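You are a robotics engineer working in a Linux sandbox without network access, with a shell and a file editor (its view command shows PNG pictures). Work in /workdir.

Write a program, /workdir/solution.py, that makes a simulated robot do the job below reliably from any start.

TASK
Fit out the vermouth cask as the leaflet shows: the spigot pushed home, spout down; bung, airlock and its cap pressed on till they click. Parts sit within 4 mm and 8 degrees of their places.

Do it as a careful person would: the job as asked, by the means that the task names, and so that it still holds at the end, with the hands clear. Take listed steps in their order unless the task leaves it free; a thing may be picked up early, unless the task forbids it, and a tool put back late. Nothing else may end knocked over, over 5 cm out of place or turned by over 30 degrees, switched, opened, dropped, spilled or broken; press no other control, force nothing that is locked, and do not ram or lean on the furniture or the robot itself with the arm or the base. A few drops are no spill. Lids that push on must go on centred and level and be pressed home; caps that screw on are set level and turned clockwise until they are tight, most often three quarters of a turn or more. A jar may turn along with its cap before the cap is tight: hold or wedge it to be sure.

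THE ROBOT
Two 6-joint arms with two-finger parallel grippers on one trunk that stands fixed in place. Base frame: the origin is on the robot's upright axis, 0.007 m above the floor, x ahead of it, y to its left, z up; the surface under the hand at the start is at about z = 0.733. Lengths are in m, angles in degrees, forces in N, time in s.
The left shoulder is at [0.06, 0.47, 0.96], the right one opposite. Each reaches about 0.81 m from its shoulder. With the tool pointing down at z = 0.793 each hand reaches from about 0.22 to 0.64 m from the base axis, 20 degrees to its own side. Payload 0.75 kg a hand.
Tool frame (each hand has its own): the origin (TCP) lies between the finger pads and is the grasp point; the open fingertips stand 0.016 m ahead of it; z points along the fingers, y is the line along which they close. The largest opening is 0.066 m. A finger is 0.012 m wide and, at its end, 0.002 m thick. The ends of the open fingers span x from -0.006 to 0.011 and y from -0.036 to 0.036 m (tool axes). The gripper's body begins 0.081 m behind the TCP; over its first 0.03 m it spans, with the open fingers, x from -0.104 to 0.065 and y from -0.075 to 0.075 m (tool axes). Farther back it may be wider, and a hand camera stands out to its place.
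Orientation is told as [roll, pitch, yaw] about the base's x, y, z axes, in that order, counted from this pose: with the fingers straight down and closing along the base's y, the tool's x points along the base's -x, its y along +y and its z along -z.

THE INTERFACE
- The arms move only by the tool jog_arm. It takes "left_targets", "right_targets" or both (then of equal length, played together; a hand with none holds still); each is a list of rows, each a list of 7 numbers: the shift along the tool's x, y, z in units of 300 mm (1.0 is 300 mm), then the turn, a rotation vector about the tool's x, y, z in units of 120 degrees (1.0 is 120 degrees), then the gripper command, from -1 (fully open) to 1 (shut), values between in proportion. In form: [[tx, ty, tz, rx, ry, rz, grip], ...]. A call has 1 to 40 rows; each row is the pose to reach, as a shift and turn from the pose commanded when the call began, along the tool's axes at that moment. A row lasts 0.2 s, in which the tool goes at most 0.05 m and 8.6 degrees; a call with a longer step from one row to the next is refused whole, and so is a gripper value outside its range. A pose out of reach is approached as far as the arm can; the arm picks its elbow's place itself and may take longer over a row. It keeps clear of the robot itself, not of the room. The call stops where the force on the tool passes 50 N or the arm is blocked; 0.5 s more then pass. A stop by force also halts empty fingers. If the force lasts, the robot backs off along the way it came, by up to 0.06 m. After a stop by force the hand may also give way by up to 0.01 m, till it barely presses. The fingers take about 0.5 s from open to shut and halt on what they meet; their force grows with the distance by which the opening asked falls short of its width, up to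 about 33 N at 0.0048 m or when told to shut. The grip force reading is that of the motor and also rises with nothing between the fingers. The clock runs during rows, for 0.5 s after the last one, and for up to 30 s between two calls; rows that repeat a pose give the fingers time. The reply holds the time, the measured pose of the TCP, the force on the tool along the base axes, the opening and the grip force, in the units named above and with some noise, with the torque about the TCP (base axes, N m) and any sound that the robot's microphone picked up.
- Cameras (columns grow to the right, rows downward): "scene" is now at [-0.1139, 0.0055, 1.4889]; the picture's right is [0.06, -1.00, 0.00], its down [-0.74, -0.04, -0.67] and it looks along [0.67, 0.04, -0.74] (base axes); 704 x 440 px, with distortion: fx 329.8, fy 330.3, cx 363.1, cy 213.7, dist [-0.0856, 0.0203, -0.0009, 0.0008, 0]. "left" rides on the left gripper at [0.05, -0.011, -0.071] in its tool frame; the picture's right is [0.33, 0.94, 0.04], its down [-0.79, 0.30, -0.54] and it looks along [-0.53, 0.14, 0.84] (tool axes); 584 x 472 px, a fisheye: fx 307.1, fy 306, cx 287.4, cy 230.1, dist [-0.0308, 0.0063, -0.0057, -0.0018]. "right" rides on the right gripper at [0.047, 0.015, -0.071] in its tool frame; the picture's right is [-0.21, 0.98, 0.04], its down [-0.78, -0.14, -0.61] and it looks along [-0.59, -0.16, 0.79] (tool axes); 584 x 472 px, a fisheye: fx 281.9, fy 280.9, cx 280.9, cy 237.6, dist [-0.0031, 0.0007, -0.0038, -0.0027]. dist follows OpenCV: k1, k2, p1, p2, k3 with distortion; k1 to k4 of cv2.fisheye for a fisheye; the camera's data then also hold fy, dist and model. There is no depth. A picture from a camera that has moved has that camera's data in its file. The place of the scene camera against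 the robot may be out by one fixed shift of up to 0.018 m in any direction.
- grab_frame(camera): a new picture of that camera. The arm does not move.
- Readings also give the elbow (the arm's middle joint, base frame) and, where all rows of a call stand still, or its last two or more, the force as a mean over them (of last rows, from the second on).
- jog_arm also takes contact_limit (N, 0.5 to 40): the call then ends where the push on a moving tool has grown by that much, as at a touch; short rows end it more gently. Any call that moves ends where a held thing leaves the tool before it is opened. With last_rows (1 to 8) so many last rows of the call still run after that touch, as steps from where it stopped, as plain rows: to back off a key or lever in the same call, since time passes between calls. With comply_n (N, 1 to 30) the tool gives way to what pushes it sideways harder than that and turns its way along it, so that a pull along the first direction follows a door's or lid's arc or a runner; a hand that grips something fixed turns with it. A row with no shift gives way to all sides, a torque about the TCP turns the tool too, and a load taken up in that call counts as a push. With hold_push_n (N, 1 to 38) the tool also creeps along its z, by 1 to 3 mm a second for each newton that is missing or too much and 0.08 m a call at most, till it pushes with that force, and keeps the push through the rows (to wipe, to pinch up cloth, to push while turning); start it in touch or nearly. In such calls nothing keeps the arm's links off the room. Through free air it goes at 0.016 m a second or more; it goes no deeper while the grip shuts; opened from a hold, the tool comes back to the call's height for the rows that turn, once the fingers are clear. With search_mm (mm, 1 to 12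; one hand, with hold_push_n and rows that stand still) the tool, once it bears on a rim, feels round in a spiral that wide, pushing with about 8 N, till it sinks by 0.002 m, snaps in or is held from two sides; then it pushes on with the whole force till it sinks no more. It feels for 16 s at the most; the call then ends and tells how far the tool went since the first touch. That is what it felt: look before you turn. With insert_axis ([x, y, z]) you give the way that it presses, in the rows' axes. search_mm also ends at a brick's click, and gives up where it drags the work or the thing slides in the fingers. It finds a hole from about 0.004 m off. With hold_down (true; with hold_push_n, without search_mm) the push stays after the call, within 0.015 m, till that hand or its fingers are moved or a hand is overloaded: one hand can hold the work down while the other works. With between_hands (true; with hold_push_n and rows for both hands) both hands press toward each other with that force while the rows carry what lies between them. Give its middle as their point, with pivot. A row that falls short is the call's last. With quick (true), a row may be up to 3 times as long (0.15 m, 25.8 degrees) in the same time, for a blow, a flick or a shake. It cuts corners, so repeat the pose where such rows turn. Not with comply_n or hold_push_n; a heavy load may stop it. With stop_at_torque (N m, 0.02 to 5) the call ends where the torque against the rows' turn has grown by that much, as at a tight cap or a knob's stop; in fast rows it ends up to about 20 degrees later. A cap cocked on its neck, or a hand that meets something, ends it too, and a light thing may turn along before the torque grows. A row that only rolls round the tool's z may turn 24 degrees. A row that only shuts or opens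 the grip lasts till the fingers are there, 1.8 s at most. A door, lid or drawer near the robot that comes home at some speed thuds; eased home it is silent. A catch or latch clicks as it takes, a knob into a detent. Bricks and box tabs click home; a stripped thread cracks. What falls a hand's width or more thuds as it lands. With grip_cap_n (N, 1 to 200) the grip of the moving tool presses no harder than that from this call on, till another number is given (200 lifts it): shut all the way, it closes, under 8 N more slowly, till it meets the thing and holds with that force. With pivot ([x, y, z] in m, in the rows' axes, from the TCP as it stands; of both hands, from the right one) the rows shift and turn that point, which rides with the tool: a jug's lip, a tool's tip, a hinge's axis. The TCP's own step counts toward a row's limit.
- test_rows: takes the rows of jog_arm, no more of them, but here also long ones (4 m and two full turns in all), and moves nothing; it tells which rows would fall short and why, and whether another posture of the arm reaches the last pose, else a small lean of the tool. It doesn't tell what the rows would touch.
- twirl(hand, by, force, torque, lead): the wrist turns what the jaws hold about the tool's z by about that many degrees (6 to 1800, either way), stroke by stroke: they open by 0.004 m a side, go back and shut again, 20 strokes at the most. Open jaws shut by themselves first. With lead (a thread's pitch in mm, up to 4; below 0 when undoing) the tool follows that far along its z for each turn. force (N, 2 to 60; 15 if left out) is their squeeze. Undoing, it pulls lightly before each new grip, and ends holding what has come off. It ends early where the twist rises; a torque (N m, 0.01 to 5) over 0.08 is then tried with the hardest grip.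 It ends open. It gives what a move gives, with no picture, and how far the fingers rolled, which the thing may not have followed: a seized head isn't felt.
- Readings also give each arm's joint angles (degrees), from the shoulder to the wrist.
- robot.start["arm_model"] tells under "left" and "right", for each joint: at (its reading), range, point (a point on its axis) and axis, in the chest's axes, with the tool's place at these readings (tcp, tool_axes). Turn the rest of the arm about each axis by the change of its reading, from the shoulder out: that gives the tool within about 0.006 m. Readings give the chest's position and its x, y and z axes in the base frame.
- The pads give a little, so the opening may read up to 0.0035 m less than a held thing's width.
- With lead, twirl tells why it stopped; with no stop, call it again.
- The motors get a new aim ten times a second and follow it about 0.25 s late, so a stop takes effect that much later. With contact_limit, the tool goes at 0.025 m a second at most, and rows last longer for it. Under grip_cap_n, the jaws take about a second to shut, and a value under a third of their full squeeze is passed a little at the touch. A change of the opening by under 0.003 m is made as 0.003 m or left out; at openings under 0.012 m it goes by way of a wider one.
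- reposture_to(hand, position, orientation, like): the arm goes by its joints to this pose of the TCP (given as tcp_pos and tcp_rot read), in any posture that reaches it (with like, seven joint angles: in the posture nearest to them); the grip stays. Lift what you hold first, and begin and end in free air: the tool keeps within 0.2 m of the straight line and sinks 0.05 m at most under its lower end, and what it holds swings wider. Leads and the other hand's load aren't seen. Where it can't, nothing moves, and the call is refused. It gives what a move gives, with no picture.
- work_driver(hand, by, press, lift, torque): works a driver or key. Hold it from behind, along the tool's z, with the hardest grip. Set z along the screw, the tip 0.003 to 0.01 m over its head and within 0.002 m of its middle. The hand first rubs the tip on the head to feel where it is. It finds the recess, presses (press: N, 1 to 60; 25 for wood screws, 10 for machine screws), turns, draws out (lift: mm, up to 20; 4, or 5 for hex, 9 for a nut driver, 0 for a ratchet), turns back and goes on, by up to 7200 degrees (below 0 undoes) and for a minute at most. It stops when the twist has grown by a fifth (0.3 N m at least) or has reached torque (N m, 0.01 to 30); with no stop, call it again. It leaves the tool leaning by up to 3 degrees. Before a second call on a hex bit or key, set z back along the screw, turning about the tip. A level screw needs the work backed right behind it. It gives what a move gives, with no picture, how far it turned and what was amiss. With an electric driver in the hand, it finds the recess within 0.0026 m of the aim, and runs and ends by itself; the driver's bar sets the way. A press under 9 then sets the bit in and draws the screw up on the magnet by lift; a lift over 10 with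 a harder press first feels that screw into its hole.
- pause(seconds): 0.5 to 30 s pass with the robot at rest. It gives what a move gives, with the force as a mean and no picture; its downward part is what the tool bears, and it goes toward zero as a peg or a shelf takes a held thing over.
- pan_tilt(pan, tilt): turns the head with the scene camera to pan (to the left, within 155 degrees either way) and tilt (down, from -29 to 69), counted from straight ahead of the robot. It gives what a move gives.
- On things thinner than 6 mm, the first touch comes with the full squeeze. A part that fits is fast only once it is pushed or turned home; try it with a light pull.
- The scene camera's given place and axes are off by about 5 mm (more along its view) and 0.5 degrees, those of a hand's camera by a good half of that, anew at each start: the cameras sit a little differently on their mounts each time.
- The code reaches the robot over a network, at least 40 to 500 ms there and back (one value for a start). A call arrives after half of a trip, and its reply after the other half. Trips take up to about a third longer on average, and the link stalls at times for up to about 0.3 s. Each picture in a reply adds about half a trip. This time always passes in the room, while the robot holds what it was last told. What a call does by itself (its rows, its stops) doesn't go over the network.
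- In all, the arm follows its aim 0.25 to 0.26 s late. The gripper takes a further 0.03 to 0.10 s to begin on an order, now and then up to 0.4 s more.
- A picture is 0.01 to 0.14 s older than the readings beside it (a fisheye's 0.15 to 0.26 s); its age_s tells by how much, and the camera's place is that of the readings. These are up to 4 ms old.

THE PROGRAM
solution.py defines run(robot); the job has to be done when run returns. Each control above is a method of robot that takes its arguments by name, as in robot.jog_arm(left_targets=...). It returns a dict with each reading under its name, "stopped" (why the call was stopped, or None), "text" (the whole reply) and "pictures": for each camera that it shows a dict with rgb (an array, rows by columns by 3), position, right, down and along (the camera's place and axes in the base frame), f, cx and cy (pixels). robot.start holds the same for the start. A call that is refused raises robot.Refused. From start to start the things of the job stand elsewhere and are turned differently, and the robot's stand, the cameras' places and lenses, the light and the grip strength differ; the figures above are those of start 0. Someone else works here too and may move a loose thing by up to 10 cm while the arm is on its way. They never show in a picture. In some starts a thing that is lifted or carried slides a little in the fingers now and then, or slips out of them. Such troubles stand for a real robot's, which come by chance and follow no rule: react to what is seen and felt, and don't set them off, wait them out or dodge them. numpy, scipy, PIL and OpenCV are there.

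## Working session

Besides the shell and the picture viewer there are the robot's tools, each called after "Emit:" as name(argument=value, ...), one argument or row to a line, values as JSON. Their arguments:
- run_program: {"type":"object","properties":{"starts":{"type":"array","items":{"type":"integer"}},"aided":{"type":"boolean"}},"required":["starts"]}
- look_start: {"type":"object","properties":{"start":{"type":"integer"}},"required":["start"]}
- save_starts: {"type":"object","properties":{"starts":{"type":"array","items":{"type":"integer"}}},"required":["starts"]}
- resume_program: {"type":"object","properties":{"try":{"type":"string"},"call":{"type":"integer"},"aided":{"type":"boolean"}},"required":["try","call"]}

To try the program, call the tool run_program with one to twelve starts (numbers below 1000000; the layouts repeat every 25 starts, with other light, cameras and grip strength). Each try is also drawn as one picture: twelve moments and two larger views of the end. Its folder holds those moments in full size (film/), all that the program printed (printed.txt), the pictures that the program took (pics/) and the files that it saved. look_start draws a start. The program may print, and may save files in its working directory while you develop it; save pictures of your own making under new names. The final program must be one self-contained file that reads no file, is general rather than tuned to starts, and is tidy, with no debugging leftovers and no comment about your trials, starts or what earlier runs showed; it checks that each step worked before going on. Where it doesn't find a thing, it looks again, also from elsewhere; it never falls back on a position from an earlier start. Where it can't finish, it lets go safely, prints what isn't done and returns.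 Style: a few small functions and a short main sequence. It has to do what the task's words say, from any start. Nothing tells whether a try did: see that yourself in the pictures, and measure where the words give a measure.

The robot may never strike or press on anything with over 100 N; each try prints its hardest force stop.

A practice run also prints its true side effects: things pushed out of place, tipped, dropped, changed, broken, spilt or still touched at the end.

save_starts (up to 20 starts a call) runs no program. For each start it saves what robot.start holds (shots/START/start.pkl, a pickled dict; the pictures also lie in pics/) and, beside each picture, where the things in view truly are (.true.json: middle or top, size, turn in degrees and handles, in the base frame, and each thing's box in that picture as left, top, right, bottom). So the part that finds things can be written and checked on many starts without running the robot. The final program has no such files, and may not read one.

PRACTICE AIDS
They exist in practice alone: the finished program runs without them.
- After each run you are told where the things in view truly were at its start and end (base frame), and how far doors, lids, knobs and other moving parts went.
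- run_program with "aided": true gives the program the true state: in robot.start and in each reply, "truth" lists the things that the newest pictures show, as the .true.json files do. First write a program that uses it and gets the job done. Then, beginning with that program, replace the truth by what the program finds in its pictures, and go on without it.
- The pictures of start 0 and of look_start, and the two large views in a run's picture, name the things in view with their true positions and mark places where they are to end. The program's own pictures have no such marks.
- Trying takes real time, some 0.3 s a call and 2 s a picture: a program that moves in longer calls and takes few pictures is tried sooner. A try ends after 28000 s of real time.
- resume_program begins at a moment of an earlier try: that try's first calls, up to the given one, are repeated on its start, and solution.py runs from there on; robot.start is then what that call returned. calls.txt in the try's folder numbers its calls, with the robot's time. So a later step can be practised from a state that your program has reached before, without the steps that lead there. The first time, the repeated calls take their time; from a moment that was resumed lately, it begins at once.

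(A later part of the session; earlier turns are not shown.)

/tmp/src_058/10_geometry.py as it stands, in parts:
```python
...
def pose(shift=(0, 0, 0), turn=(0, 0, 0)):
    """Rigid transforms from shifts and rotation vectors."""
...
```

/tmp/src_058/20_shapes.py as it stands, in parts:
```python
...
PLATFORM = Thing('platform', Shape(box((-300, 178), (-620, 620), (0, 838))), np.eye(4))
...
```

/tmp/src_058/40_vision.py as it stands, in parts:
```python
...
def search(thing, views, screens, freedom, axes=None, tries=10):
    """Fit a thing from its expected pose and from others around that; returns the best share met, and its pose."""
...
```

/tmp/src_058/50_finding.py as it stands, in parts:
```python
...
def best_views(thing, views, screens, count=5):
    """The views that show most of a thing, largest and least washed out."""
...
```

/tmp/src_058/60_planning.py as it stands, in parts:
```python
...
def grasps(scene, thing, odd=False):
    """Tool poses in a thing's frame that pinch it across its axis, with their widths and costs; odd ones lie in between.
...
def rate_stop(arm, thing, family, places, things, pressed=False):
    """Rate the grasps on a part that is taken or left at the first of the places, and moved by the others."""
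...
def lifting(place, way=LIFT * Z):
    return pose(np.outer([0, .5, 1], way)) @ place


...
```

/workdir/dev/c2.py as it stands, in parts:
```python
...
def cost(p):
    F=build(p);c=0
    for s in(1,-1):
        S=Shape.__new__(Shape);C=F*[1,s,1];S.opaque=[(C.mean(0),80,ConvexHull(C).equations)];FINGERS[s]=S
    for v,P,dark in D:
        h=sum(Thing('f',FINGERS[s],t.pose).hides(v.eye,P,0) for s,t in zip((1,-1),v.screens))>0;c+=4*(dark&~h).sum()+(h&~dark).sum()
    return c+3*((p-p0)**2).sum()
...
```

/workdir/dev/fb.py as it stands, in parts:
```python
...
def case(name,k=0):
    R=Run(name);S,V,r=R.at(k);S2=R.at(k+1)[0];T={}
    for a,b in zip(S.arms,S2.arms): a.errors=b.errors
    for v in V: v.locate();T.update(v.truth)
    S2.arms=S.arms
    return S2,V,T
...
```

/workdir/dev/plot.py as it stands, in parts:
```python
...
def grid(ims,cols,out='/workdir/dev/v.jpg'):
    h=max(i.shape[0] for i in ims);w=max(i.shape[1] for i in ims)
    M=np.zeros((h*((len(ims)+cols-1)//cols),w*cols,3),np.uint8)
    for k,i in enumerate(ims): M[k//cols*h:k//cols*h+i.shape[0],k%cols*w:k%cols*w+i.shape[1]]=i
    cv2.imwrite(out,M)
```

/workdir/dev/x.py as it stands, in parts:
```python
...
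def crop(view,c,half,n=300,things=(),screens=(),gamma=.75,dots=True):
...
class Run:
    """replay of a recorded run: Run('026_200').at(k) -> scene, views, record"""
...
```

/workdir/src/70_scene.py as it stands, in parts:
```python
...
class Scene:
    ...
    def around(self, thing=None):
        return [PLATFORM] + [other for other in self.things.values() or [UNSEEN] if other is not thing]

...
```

Emit:
run_program(
  starts=[825,826,828,829,833,834,839,840,846,847,849,863],
  aided=true,
)

```text
start 825: the program ran to its end; ended at 2161 s after 921 calls; force stops 0; side effects: none; picture: runs/058_start825/film.png
truly, at the start (base frame, m): vermouth cask middle [0.46, -0.038, 0.827], turned -94.0 degrees; wooden spigot middle [0.65, 0.279, 0.746], turned -46.0 degrees; spigot handle middle [0.407, 0.121, 0.752], turned -90.0 degrees; copper drip cup middle [0.357, 0.243, 0.746], turned 59.0 degrees; airlock float middle [0.561, -0.212, 0.758], turned -90.0 degrees; bored bung middle [0.272, -0.377, 0.746], turned -157.0 degrees; airlock body middle [0.307, -0.155, 0.752], turned 87.0 degrees; airlock cap middle [0.28, -0.238, 0.746], turned 161.0 degrees; fittings block middle [0.46, -0.346, 0.744], turned -83.0 degrees; tap rest middle [0.579, 0.169, 0.753], turned -97.0 degrees
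truly, at the end (base frame, m): vermouth cask middle [0.461, -0.039, 0.827], turned -95.0 degrees; wooden spigot middle [0.396, -0.034, 0.801], turned -94.0 degrees; spigot handle middle [0.361, -0.031, 0.822], turned -98.0 degrees; copper drip cup middle [0.361, -0.031, 0.757], turned 138.0 degrees; airlock float middle [0.561, -0.212, 0.758], turned -90.0 degrees; bored bung middle [0.505, -0.042, 0.922], turned 101.0 degrees; airlock body middle [0.191, -0.173, 0.752], turned 160.0 degrees; airlock cap middle [0.278, -0.254, 0.746], turned 155.0 degrees; fittings block middle [0.46, -0.346, 0.744], turned -83.0 degrees
Looking again, because the handle is not where it should be
Looking again, because stopped in row 17 (right hand): the held thing left the tool; the commanded pose is now the measured one
Looking again, because no hand can take the airlock to its seat
Looking again, because no hand can take the airlock to its seat
Looking again, because no hand can take the airlock to its seat
Looking again, because no hand can take the airlock to its seat
Looking again, because no hand can take the airlock to its seat
Looking again, because no hand can take the airlock to its seat
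Looking again, because no hand can take the airlock to its seat
Looking again, because no hand can take the airlock to its seat
Looking again, because no hand can take the airlock to its seat
Looking again, because no hand can take the airlock to its seat
Not fitted: airlock, float, cap
cupL > spiL > spiL spiR hanL ! hanL _ hanL > bunR > airR > ! ! ! ! ! ! ! ! ! ! ! | fitted 4 | real 3767 cpu 1400

start 826: the program ran to its end; ended at 733 s after 374 calls; force stops 0; side effects: none; picture: runs/058_start826/film.png
truly, at the start (base frame, m): vermouth cask middle [0.392, 0.012, 0.834], turned -103.0 degrees; wooden spigot middle [0.398, 0.302, 0.752], turned -9.0 degrees; spigot handle middle [0.342, 0.23, 0.761], turned 36.0 degrees; copper drip cup middle [0.218, -0.342, 0.754], turned -88.0 degrees; airlock float middle [0.239, -0.222, 0.766], turned 152.0 degrees; bored bung middle [0.237, -0.063, 0.754], turned 136.0 degrees; airlock body middle [0.514, -0.171, 0.76], turned -89.0 degrees; airlock cap middle [0.502, 0.188, 0.754], turned 28.0 degrees; fittings block middle [0.406, -0.249, 0.78], turned -88.0 degrees; tap rest middle [0.437, 0.237, 0.761], turned -99.0 degrees; leaflet middle [0.657, 0.129, 0.87], turned -100.0 degrees
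truly, at the end (base frame, m): vermouth cask middle [0.393, 0.012, 0.834], turned -102.0 degrees; wooden spigot middle [0.329, 0.026, 0.808], turned -102.0 degrees; spigot handle middle [0.296, 0.033, 0.83], turned 75.0 degrees; copper drip cup middle [0.296, 0.033, 0.766], turned 50.0 degrees; airlock float middle [0.436, 0.002, 0.975], turned 58.0 degrees; bored bung middle [0.435, 0.003, 0.928], turned -61.0 degrees; airlock body middle [0.435, 0.003, 0.957], turned -90.0 degrees; airlock cap middle [0.435, 0.003, 0.993], turned 109.0 degrees; fittings block middle [0.406, -0.249, 0.78], turned -88.0 degrees; tap rest middle [0.433, 0.239, 0.761], turned -95.0 degrees
Looking again, because the bung is not where it should be
All parts are fitted.
cupR > spiL > hanL > bunR ! bunR > airR > floR > capL > hanL | fitted 6 | real 1699 cpu 240

start 828: the program ran to its end; ended at 861 s after 394 calls; force stops 0; side effects: none; picture: runs/058_start828/film.png
truly, at the start (base frame, m): vermouth cask middle [0.459, 0.181, 0.828], turned -109.0 degrees; wooden spigot middle [0.426, 0.372, 0.746], turned 51.0 degrees; spigot handle middle [0.256, -0.026, 0.753], turned 122.0 degrees; copper drip cup middle [0.605, 0.344, 0.746], turned -3.0 degrees; airlock float middle [0.366, 0.026, 0.758], turned 120.0 degrees; bored bung middle [0.447, -0.264, 0.746], turned 168.0 degrees; airlock body middle [0.48, 0.03, 0.752], turned 131.0 degrees; airlock cap middle [0.347, -0.155, 0.746], turned 153.0 degrees; fittings block middle [0.496, -0.154, 0.744], turned -65.0 degrees; tap rest middle [0.525, 0.323, 0.753], turned -100.0 degrees
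truly, at the end (base frame, m): vermouth cask middle [0.459, 0.181, 0.828], turned -109.0 degrees; wooden spigot middle [0.397, 0.203, 0.801], turned -109.0 degrees; spigot handle middle [0.364, 0.215, 0.823], turned 71.0 degrees; copper drip cup middle [0.364, 0.214, 0.758], turned -23.0 degrees; airlock float middle [0.501, 0.166, 0.971], turned 165.0 degrees; bored bung middle [0.501, 0.167, 0.924], turned 44.0 degrees; airlock body middle [0.501, 0.167, 0.952], turned -158.0 degrees; airlock cap middle [0.501, 0.167, 0.99], turned 167.0 degrees; tap rest middle [0.525, 0.323, 0.753], turned -100.0 degrees
Looking again, because the cup is not where it should be
All parts are fitted.
cupL ! cupL > spiL > spiL hanL > bunR _ bunL > airR > floL > capL > hanL | fitted 7 | real 1824 cpu 288

start 829: the program ran to its end; ended at 861 s after 346 calls; force stops 0; side effects: none; picture: runs/058_start829/film.png
truly, at the start (base frame, m): vermouth cask middle [0.332, 0.129, 0.832], turned -103.0 degrees; wooden spigot middle [0.267, 0.394, 0.752], turned -174.0 degrees; spigot handle middle [0.593, -0.083, 0.758], turned 102.0 degrees; copper drip cup middle [0.314, -0.15, 0.752], turned -25.0 degrees; airlock float middle [0.263, -0.045, 0.764], turned -17.0 degrees; bored bung middle [0.473, -0.242, 0.752], turned -54.0 degrees; airlock body middle [0.324, -0.266, 0.757], turned 21.0 degrees; airlock cap middle [0.22, 0.311, 0.752], turned -38.0 degrees; fittings block middle [0.477, -0.091, 0.75], turned -52.0 degrees; tap rest middle [0.338, 0.299, 0.759], turned -136.0 degrees
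truly, at the end (base frame, m): vermouth cask middle [0.332, 0.129, 0.832], turned -103.0 degrees; wooden spigot middle [0.269, 0.144, 0.806], turned -103.0 degrees; spigot handle middle [0.235, 0.152, 0.828], turned 74.0 degrees; copper drip cup middle [0.236, 0.152, 0.763], turned -68.0 degrees; airlock float middle [0.376, 0.119, 0.974], turned 9.0 degrees; bored bung middle [0.375, 0.119, 0.927], turned 12.0 degrees; airlock body middle [0.375, 0.119, 0.956], turned -111.0 degrees; airlock cap middle [0.375, 0.119, 0.993], turned 132.0 degrees; tap rest middle [0.338, 0.299, 0.759], turned -136.0 degrees; leaflet middle [0.601, 0.286, 0.868], turned -81.0 degrees
All parts are fitted.
cupR _ cupL > spiL > spiL hanR > hanL hanL bunR > airR > floL > capL > hanL | fitted 7 | real 1650 cpu 202

start 833: the program ran to its end; ended at 926 s after 414 calls; force stops 0; side effects: none; picture: runs/058_start833/film.png
truly, at the start (base frame, m): vermouth cask middle [0.405, 0.203, 0.84], turned -91.0 degrees; wooden spigot middle [0.508, 0.491, 0.749], turned -39.0 degrees; spigot handle middle [0.289, -0.095, 0.756], turned -59.0 degrees; copper drip cup middle [0.325, 0.411, 0.749], turned -138.0 degrees; airlock float middle [0.371, 0.069, 0.762], turned -144.0 degrees; bored bung middle [0.431, -0.207, 0.749], turned 3.0 degrees; airlock body middle [0.593, 0.025, 0.755], turned 49.0 degrees; airlock cap middle [0.366, -0.214, 0.749], turned -87.0 degrees; fittings block middle [0.497, -0.112, 0.747], turned -45.0 degrees; tap rest middle [0.418, 0.379, 0.757], turned -136.0 degrees
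truly, at the end (base frame, m): vermouth cask middle [0.404, 0.203, 0.84], turned -91.0 degrees; wooden spigot middle [0.33, 0.205, 0.811], turned -91.0 degrees; spigot handle middle [0.291, 0.205, 0.835], turned -91.0 degrees; copper drip cup middle [0.293, 0.205, 0.762], turned 103.0 degrees; airlock float middle [0.454, 0.201, 1.001], turned 150.0 degrees; bored bung middle [0.454, 0.202, 0.948], turned -12.0 degrees; airlock body middle [0.454, 0.202, 0.98], turned 29.0 degrees; airlock cap middle [0.454, 0.202, 1.022], turned -168.0 degrees; tap rest middle [0.418, 0.379, 0.757], turned -136.0 degrees
Looking again, because stopped in row 10 (left hand): the held thing left the tool; the commanded pose is now the measured one
All parts are fitted.
cupL > spiL > spiL hanL > bunR _ bunL > airL > ! airL > floL > capR _ capL > hanL | fitted 7 | real 1820 cpu 276

start 834: the program ran to its end; ended at 626 s after 310 calls; force stops 0; side effects: none; picture: runs/058_start834/film.png
truly, at the start (base frame, m): vermouth cask middle [0.44, 0.154, 0.836], turned -105.0 degrees; wooden spigot middle [0.542, 0.283, 0.754], turned -119.0 degrees; spigot handle middle [0.249, -0.203, 0.757], turned -159.0 degrees; copper drip cup middle [0.333, 0.412, 0.75], turned -108.0 degrees; airlock float middle [0.337, -0.005, 0.763], turned 57.0 degrees; bored bung middle [0.395, 0.008, 0.75], turned -102.0 degrees; airlock body middle [0.236, -0.066, 0.756], turned 121.0 degrees; fittings block middle [0.494, -0.175, 0.748], turned -121.0 degrees; tap rest middle [0.495, 0.318, 0.758], turned -107.0 degrees
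truly, at the end (base frame, m): vermouth cask middle [0.44, 0.154, 0.836], turned -105.0 degrees; wooden spigot middle [0.372, 0.172, 0.808], turned -105.0 degrees; spigot handle middle [0.338, 0.181, 0.831], turned 75.0 degrees; copper drip cup middle [0.337, 0.181, 0.762], turned 107.0 degrees; airlock cap middle [0.485, 0.143, 1.006], turned 89.0 degrees; tap rest middle [0.495, 0.318, 0.758], turned -107.0 degrees
All parts are fitted.
cupL > spiL > hanR > bunL > airL > floL > capR _ capL > hanL | fitted 7 | real 1479 cpu 209

start 839: the program ran to its end; ended at 802 s after 368 calls; force stops 0; side effects: none; picture: runs/058_start839/film.png
truly, at the start (base frame, m): vermouth cask middle [0.347, 0.046, 0.837], turned 180.0 degrees; wooden spigot middle [0.382, 0.35, 0.756], turned 160.0 degrees; spigot handle middle [0.32, -0.237, 0.763], turned 3.0 degrees; copper drip cup middle [0.273, 0.309, 0.756], turned 9.0 degrees; airlock float middle [0.613, -0.064, 0.768], turned -93.0 degrees; bored bung middle [0.202, -0.276, 0.756], turned -91.0 degrees; airlock body middle [0.498, -0.016, 0.762], turned -50.0 degrees; airlock cap middle [0.295, -0.307, 0.756], turned -60.0 degrees; fittings block middle [0.419, -0.267, 0.782], turned -151.0 degrees; tap rest middle [0.486, 0.225, 0.763], turned -90.0 degrees
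truly, at the end (base frame, m): vermouth cask middle [0.347, 0.045, 0.837], turned 179.0 degrees; wooden spigot middle [0.347, 0.11, 0.811], turned 179.0 degrees; spigot handle middle [0.348, 0.145, 0.832], turned 179.0 degrees; copper drip cup middle [0.347, 0.144, 0.768], turned 22.0 degrees; airlock float middle [0.347, 0.002, 0.98], turned -84.0 degrees; bored bung middle [0.346, 0.001, 0.933], turned 108.0 degrees; airlock body middle [0.346, 0.001, 0.961], turned -173.0 degrees; airlock cap middle [0.346, 0.001, 0.999], turned 34.0 degrees; fittings block middle [0.419, -0.267, 0.782], turned -151.0 degrees; tap rest middle [0.486, 0.225, 0.763], turned -90.0 degrees
Looking again, because the cup is not where it should be
All parts are fitted.
cupL ! cupL > spiL > spiL hanR _ hanL > bunR > airR > floR > capR > hanL | fitted 7 | real 1854 cpu 319

start 840: the program ran to its end; ended at 940 s after 435 calls; force stops 0; side effects: none; picture: runs/058_start840/film.png
truly, at the start (base frame, m): vermouth cask middle [0.406, 0.202, 0.833], turned -72.0 degrees; wooden spigot middle [0.354, 0.356, 0.752], turned -41.0 degrees; spigot handle middle [0.414, 0.095, 0.759], turned 125.0 degrees; copper drip cup middle [0.284, 0.459, 0.752], turned -103.0 degrees; airlock float middle [0.632, -0.082, 0.764], turned -140.0 degrees; bored bung middle [0.48, -0.164, 0.752], turned 180.0 degrees; airlock body middle [0.296, -0.048, 0.758], turned 174.0 degrees; airlock cap middle [0.386, -0.128, 0.752], turned -120.0 degrees; fittings block middle [0.504, -0.043, 0.75], turned -62.0 degrees; tap rest middle [0.415, 0.459, 0.759], turned -29.0 degrees; leaflet middle [0.678, 0.388, 0.88], turned -78.0 degrees
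truly, at the end (base frame, m): vermouth cask middle [0.405, 0.201, 0.833], turned -72.0 degrees; wooden spigot middle [0.343, 0.182, 0.807], turned -72.0 degrees; spigot handle middle [0.31, 0.17, 0.829], turned 107.0 degrees; copper drip cup middle [0.311, 0.172, 0.764], turned 93.0 degrees; airlock float middle [0.447, 0.214, 0.975], turned -54.0 degrees; bored bung middle [0.447, 0.214, 0.928], turned -178.0 degrees; airlock body middle [0.447, 0.214, 0.957], turned 123.0 degrees; airlock cap middle [0.447, 0.214, 0.994], turned -39.0 degrees; tap rest middle [0.415, 0.459, 0.759], turned -29.0 degrees
Looking again, because the cup is not where it should be
All parts are fitted.
cupL ! cupL > spiL > spiL spiL hanL > bunR _ bunL > airL > floR _ floL > capL > hanL | fitted 6 | real 1899 cpu 300

start 846: the program ran to its end; ended at 702 s after 319 calls; force stops 0; side effects: none; picture: runs/058_start846/film.png
truly, at the start (base frame, m): vermouth cask middle [0.347, 0.179, 0.841], turned -88.0 degrees; wooden spigot middle [0.369, 0.5, 0.755], turned 6.0 degrees; spigot handle middle [0.573, -0.202, 0.762], turned -164.0 degrees; copper drip cup middle [0.458, 0.318, 0.755], turned 137.0 degrees; airlock float middle [0.376, -0.187, 0.768], turned 104.0 degrees; bored bung middle [0.33, 0.044, 0.755], turned -56.0 degrees; airlock body middle [0.255, -0.14, 0.761], turned -38.0 degrees; airlock cap middle [0.594, 0.071, 0.755], turned -128.0 degrees; fittings block middle [0.481, -0.045, 0.782], turned -110.0 degrees; tap rest middle [0.365, 0.353, 0.763], turned -79.0 degrees; leaflet middle [0.628, 0.376, 0.885], turned -81.0 degrees
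truly, at the end (base frame, m): vermouth cask middle [0.347, 0.179, 0.841], turned -88.0 degrees; wooden spigot middle [0.277, 0.177, 0.813], turned -88.0 degrees; spigot handle middle [0.241, 0.176, 0.836], turned -90.0 degrees; copper drip cup middle [0.242, 0.175, 0.767], turned -95.0 degrees; airlock float middle [0.393, 0.18, 0.992], turned 71.0 degrees; bored bung middle [0.393, 0.18, 0.942], turned -170.0 degrees; airlock body middle [0.393, 0.18, 0.972], turned -126.0 degrees; airlock cap middle [0.393, 0.18, 1.012], turned 172.0 degrees; tap rest middle [0.365, 0.353, 0.763], turned -79.0 degrees; leaflet middle [0.628, 0.376, 0.885], turned -81.0 degrees
All parts are fitted.
capL _ cupL > spiL > spiL hanR > bunL > airR > floL > capL > hanL | fitted 7 | real 1564 cpu 195

start 847: the program ran to its end; ended at 1106 s after 539 calls; force stops 0; side effects: none; picture: runs/058_start847/film.png
truly, at the start (base frame, m): vermouth cask middle [0.481, 0.104, 0.845], turned -87.0 degrees; wooden spigot middle [0.638, 0.43, 0.757], turned -75.0 degrees; spigot handle middle [0.467, -0.001, 0.766], turned -129.0 degrees; copper drip cup middle [0.439, -0.087, 0.759], turned 122.0 degrees; airlock float middle [0.358, -0.025, 0.772], turned -179.0 degrees; bored bung middle [0.507, -0.27, 0.759], turned -176.0 degrees; airlock body middle [0.358, -0.099, 0.765], turned -100.0 degrees; airlock cap middle [0.384, 0.32, 0.759], turned 96.0 degrees; fittings block middle [0.558, -0.127, 0.757], turned -79.0 degrees
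truly, at the end (base frame, m): vermouth cask middle [0.481, 0.104, 0.845], turned -87.0 degrees; wooden spigot middle [0.411, 0.1, 0.817], turned -87.0 degrees; spigot handle middle [0.374, 0.099, 0.84], turned -84.0 degrees; copper drip cup middle [0.376, 0.099, 0.771], turned 71.0 degrees; airlock float middle [0.528, 0.106, 0.997], turned 159.0 degrees; bored bung middle [0.527, 0.106, 0.947], turned 84.0 degrees; airlock body middle [0.527, 0.106, 0.977], turned -103.0 degrees; airlock cap middle [0.527, 0.106, 1.017], turned 148.0 degrees
Looking again, because the bung does not go in
Looking again, because stopped in row 5 (right hand): the held thing left the tool; the commanded pose is now the measured one
All parts are fitted.
cupR > spiL > hanR > bunR > ! _ bunR _ bunL > airR ! airR > floL > capL > hanL | fitted 7 | real 1986 cpu 295

start 849: the program ran to its end; ended at 609 s after 303 calls; force stops 0; side effects: none; picture: runs/058_start849/film.png
truly, at the start (base frame, m): vermouth cask middle [0.409, 0.057, 0.838], turned -102.0 degrees; wooden spigot middle [0.382, 0.149, 0.757], turned 169.0 degrees; spigot handle middle [0.316, -0.124, 0.764], turned -13.0 degrees; copper drip cup middle [0.518, 0.236, 0.758], turned 57.0 degrees; airlock float middle [0.37, -0.1, 0.769], turned 75.0 degrees; bored bung middle [0.457, -0.062, 0.757], turned -99.0 degrees; airlock body middle [0.298, -0.28, 0.763], turned -72.0 degrees; airlock cap middle [0.407, -0.305, 0.757], turned -156.0 degrees; fittings block middle [0.428, -0.181, 0.783], turned -96.0 degrees; tap rest middle [0.422, 0.32, 0.765], turned -45.0 degrees; leaflet middle [0.688, 0.191, 0.87], turned -93.0 degrees
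truly, at the end (base frame, m): vermouth cask middle [0.413, 0.054, 0.838], turned -101.0 degrees; wooden spigot middle [0.349, 0.066, 0.812], turned -101.0 degrees; spigot handle middle [0.316, 0.073, 0.833], turned -101.0 degrees; copper drip cup middle [0.316, 0.073, 0.769], turned 155.0 degrees; airlock float middle [0.457, 0.045, 0.979], turned 127.0 degrees; bored bung middle [0.456, 0.046, 0.932], turned -112.0 degrees; airlock body middle [0.456, 0.046, 0.961], turned -109.0 degrees; airlock cap middle [0.456, 0.046, 0.998], turned -175.0 degrees; tap rest middle [0.422, 0.32, 0.765], turned -45.0 degrees; fittings block middle [0.428, -0.181, 0.783], turned -96.0 degrees
All parts are fitted.
spiL _ cupL > spiL > spiL hanR > bunR > airR > floR > capR > hanL | fitted 7 | real 1472 cpu 200

start 863: the program ran to its end; ended at 689 s after 347 calls; force stops 0; side effects: none; picture: runs/058_start863/film.png
truly, at the start (base frame, m): vermouth cask middle [0.426, 0.184, 0.838], turned -95.0 degrees; wooden spigot middle [0.5, 0.356, 0.75], turned 78.0 degrees; spigot handle middle [0.559, -0.174, 0.757], turned 12.0 degrees; copper drip cup middle [0.25, 0.43, 0.75], turned -131.0 degrees; airlock float middle [0.614, 0.116, 0.763], turned -139.0 degrees; bored bung middle [0.441, 0.012, 0.75], turned -49.0 degrees; airlock body middle [0.452, -0.067, 0.756], turned 125.0 degrees; airlock cap middle [0.33, 0.02, 0.75], turned 37.0 degrees; fittings block middle [0.559, -0.051, 0.748], turned -78.0 degrees
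truly, at the end (base frame, m): vermouth cask middle [0.422, 0.187, 0.838], turned -95.0 degrees; wooden spigot middle [0.351, 0.194, 0.81], turned -95.0 degrees; spigot handle middle [0.313, 0.197, 0.833], turned 84.0 degrees; copper drip cup middle [0.313, 0.198, 0.763], turned 69.0 degrees; airlock float middle [0.469, 0.182, 0.994], turned 51.0 degrees; bored bung middle [0.469, 0.182, 0.942], turned -112.0 degrees; airlock body middle [0.469, 0.182, 0.973], turned -124.0 degrees; airlock cap middle [0.469, 0.182, 1.014], turned 66.0 degrees; tap rest middle [0.444, 0.432, 0.758], turned -85.0 degrees
All parts are fitted.
casL floL _ casL cupL > spiL > spiL hanR > bunL > airR > floL > capL > hanL | fitted 7 | real 1590 cpu 204
```

```bash
cd /workdir/runs; for f in $(grep -l "held thing left" */log.txt); do echo "== $f"; grep -v "  cask \[" $f | grep -B6 "SETBACK.*held thing" | egrep "VISIT|width|SETBACK|INSERT|SET_DOWN" | sed -E 's/the held.*one//; s/ q .*//' | cut -c1-140; done
```

```text
== 029_start221/log.txt
[451 1078s] VISIT#96 cap left cost 0.7 tilt 9 h 22 w 31.9 at [428. 455. 740.]
[458 1102s]   width 28.8
[459 1104s] INSERT#98 cap left cost 1.3 tilt 10 h 22 w 31.9 at [388. 178. 997.]
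[462 1119s] SETBACK stopped in row 21 (left hand):  ['assemble', 'fit_parts', 'carry', 'insert', 'travel', 'follow', 'play']
== 036_start313/log.txt
== 041_start500/log.txt
[301 764s] VISIT#48 airlock right cost 1.8 tilt 31 h 50 w 36.2 at [ 317. -121.  751.]
[310 785s]   width 35.0
[311 788s] INSERT#50 airlock right cost 1.7 tilt 60 h 50 w 36.2 at [514. -41. 919.]
[314 795s] SETBACK stopped in row 16 (right hand):  ['travel', 'move', 'follow', 'play'] [48.3, 0.0]
== 058_start825/log.txt
[316 684s] VISIT#51 airlock right cost 1.8 tilt 31 h 50 w 36.2 at [ 316. -121.  752.]
[324 700s]   width 34.9
[325 702s] INSERT#53 airlock right cost 1.7 tilt 60 h 50 w 36.2 at [512. -40. 920.]
[328 708s] SETBACK stopped in row 17 (right hand):  ['travel', 'move', 'follow', 'play'] [49.6, 0.0]
== 058_start833/log.txt
[214 462s] VISIT#43 airlock left cost 5.8 tilt 28 h 56 w 40.8 at [617.  55. 757.]
[224 481s]   width 39.3
[225 483s] INSERT#45 airlock left cost 4.2 tilt 87 h 56 w 40.8 at [454. 205. 945.]
[228 489s] SETBACK stopped in row 10 (left hand):  ['travel', 'move', 'follow', 'play'] [0.0, 51.1]
== 058_start847/log.txt
[362 738s] VISIT#62 airlock right cost 0.9 tilt 8 h 53 w 38.5 at [365. -68. 767.]
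[376 766s]   width 37.2
[378 769s] SETBACK stopped in row 5 (right hand):  ['carry', 'line', 'follow', 'play'] [50.9, 0.0]
```

```bash
cd /workdir/runs; python - <<'E'
import glob,re,numpy as np,collections
np.set_printoptions(precision=1,suppress=True,linewidth=200)
D=collections.defaultdict(list);big=collections.defaultdict(list)
for f in sorted(glob.glob('0[45]*/log.txt')):
    first=False
    for l in open(f):
        if 'INSERT#' in l or 'SET_DOWN#' in l: first=True
        m=re.search(r'watch#\d+ (\w+) hand \[.*?\] \[(.*?)\]',l)
        if m and first:
            v=np.array(m[2].split(),float);D[m[1]].append(v);first=False
            if np.linalg.norm(v[:3])>3.5 or np.linalg.norm(v[3:])>6: big[f[:12]].append(m[1][:3]+str(v.round().astype(int)).replace('  ',' '))
for k,v in D.items(): v=np.array(v);print(k,len(v),np.median(v,0),np.percentile(np.abs(v),90,axis=0))
for k,v in big.items(): print(k.replace('_start',' '),*v)
print(len(glob.glob('0[45]*/log.txt')))
E
```

```text
cup 91 [0.1 0.1 0.1 0.  0.1 0. ] [1.  1.  1.3 0.7 1.8 0.4]
spigot 103 [ 0.   0.   0.1 -0.2  0.2  0. ] [0.8 1.2 0.7 6.3 0.9 0.7]
handle 95 [0.1 0.2 0.  0.  0.  0. ] [1.4 1.2 1.3 0.8 1.4 0.7]
bung 105 [0.1 0.3 0.3 0.  0.1 0. ] [1.  1.2 1.4 1.  1.4 0.5]
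airlock 100 [-0.3  0.1  0.1  0.   0.3  0.1] [1.  1.4 0.9 0.4 0.9 1.1]
float 99 [-0.3  0.1  0.   0.   0.   0. ] [1.1 1.2 0.9 0.5 0.9 0.3]
cap 96 [ 0.2 -0.1  0.4  0.   0.3  0. ] [1.4 1.4 1.5 1.1 1.1 0.5]
040 520 cap[-5 2 9 1 -6 1]
041 505 spi[0 0 0 8 1 1]
041 506 han[-1 1 7 2 3 2]
041 521 cup[-3 0 -2 -2 3 0] spi[ 0 -1 1 -7 1 -1]
043 521 cap[-2 1 4 0 -3 0] spi[0 0 1 6 0 0]
043 714 spi[-2 2 4 -2 14 -1]
043 724 cap[-3 2 5 0 0 0]
044 706 spi[ 0 0 1 7 0 -1]
044 710 cap[-4 -1 9 0 8 0]
044 717 spi[-1 0 0 -6 0 1]
048 419 spi[-1 1 9 6 4 -4] spi[0 0 0 8 1 0]
048 717 spi[ 0 0 2 8 0 -1]
048 733 spi[ 0  0  0 -10  1  1]
048 739 spi[0 1 0 6 2 2] han[ 2 0 4 -1 -1 0]
049 768 spi[0 1 1 9 1 3]
049 769 spi[ 0 0 0 -7 0 0]
049 771 bun[ 0 1 6 -1 7 0] flo[-1 -1 4 0 2 0] cap[-1 -2 6 0 1 0]
049 798 han[ 3 0 -2 0 1 2]
051 813 bun[ 2 0 1 -1 -6 0]
057 313 air[-5 -1 1 0 0 0]
058 839 spi[ 0 1 1 10 -1 4]
058 846 han[ 3 -1 4 0 -2 -1]
058 847 spi[ 0 1 2 -6 4 -2]
058 849 cap[ 1 3 2 2 -3 2]
97
```

```bash
cd /workdir/dev; grep STOCK ../runs/058_start825/log.txt | tail -n +3 | cut -c1-150 | head -4; cat > a825.py <<'E'
from fb import *
R=Run('058_825');ks=[k for k,r in enumerate(R.rec) if r['kind']=='survey']
S,V,T=case('058_825',ks[3]);t=S.things['airlock'];print(t.middle,t.pose[:3,2]*100,T['airlock']['centre'],T['airlock']['size'])
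grid([crop(v,t.middle,110,380,[t],S.around()) for v in best_views(t,V,S.around(t))[-3:]],3)
for k in range(4):
    fam=grasps(S,t,odd=k>0)
    print([[(o.name[:4],round(float(rate_stop(a,t,fam,lifting(t.pose),[p for p in S.around(t) if p is not o]).cost.min()),1)) for o in (t,PLATFORM,S.things['cap'],S.things['cask'])] for a in S.arms])
E
python a825.py
```

```text
[393 835s] STOCK#55 cap [ 286. -252.  746.] z1.00; airlock [ 199. -172.  752.] z0.00; missing []
[451 979s] STOCK#57 missing []
[511 1126s] STOCK#59 missing []
[567 1265s] STOCK#61 missing []
[ 198.6 -172.   751.5] [-34.5 -93.9   0.2] [0.191, -0.173, 0.752] [0.036, 0.036, 0.063]
[[('airl', inf), ('plat', 1.7), ('cap', inf), ('cask', inf)], [('airl', inf), ('plat', 1.0), ('cap', inf), ('cask', inf)]]
[[('airl', inf), ('plat', 2.1), ('cap', inf), ('cask', inf)], [('airl', inf), ('plat', 1.3), ('cap', inf), ('cask', inf)]]
[[('airl', inf), ('plat', 2.7), ('cap', inf), ('cask', inf)], [('airl', inf), ('plat', 1.8), ('cap', inf), ('cask', inf)]]
[[('airl', inf), ('plat', 1.9), ('cap', inf), ('cask', inf)], [('airl', inf), ('plat', 1.1), ('cap', inf), ('cask', inf)]]
```

View /workdir/dev/v.jpg

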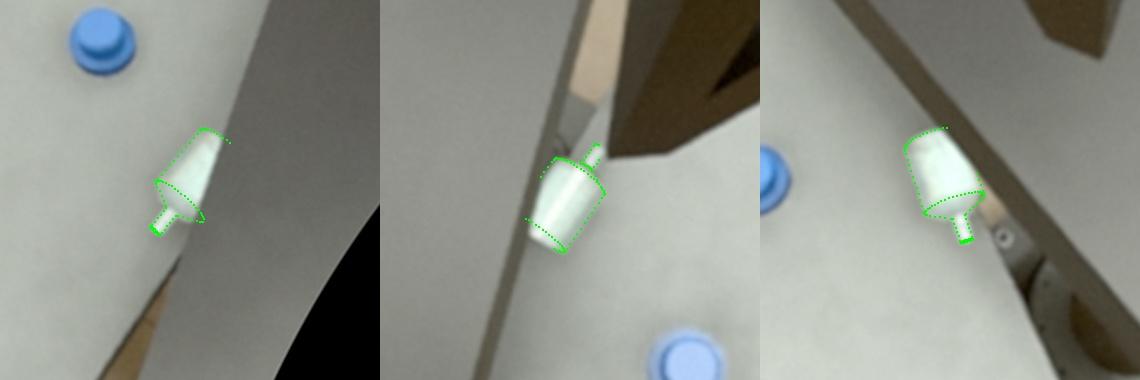

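```bash
cd /workdir; ls; cat dev/build.sh; wc -l src/*.py
```

```text
dev
pics
runs
shots
solution.py
src
start0
#!/bin/bash
# build.sh [dev]
cd /workdir; cat src/*.py > solution.py
[ "$1" = dev ] && cat dev/tail.py $2 >> solution.py
python3 -m py_compile solution.py && wc -l solution.py; rm -rf __pycache__
   83 src/10_geometry.py
  134 src/20_shapes.py
   41 src/25_parts.py
  205 src/30_arm.py
  131 src/40_vision.py
  110 src/45_calibration.py
  194 src/50_finding.py
  219 src/60_planning.py
  183 src/70_scene.py
  248 src/80_skills.py
 1548 total
```

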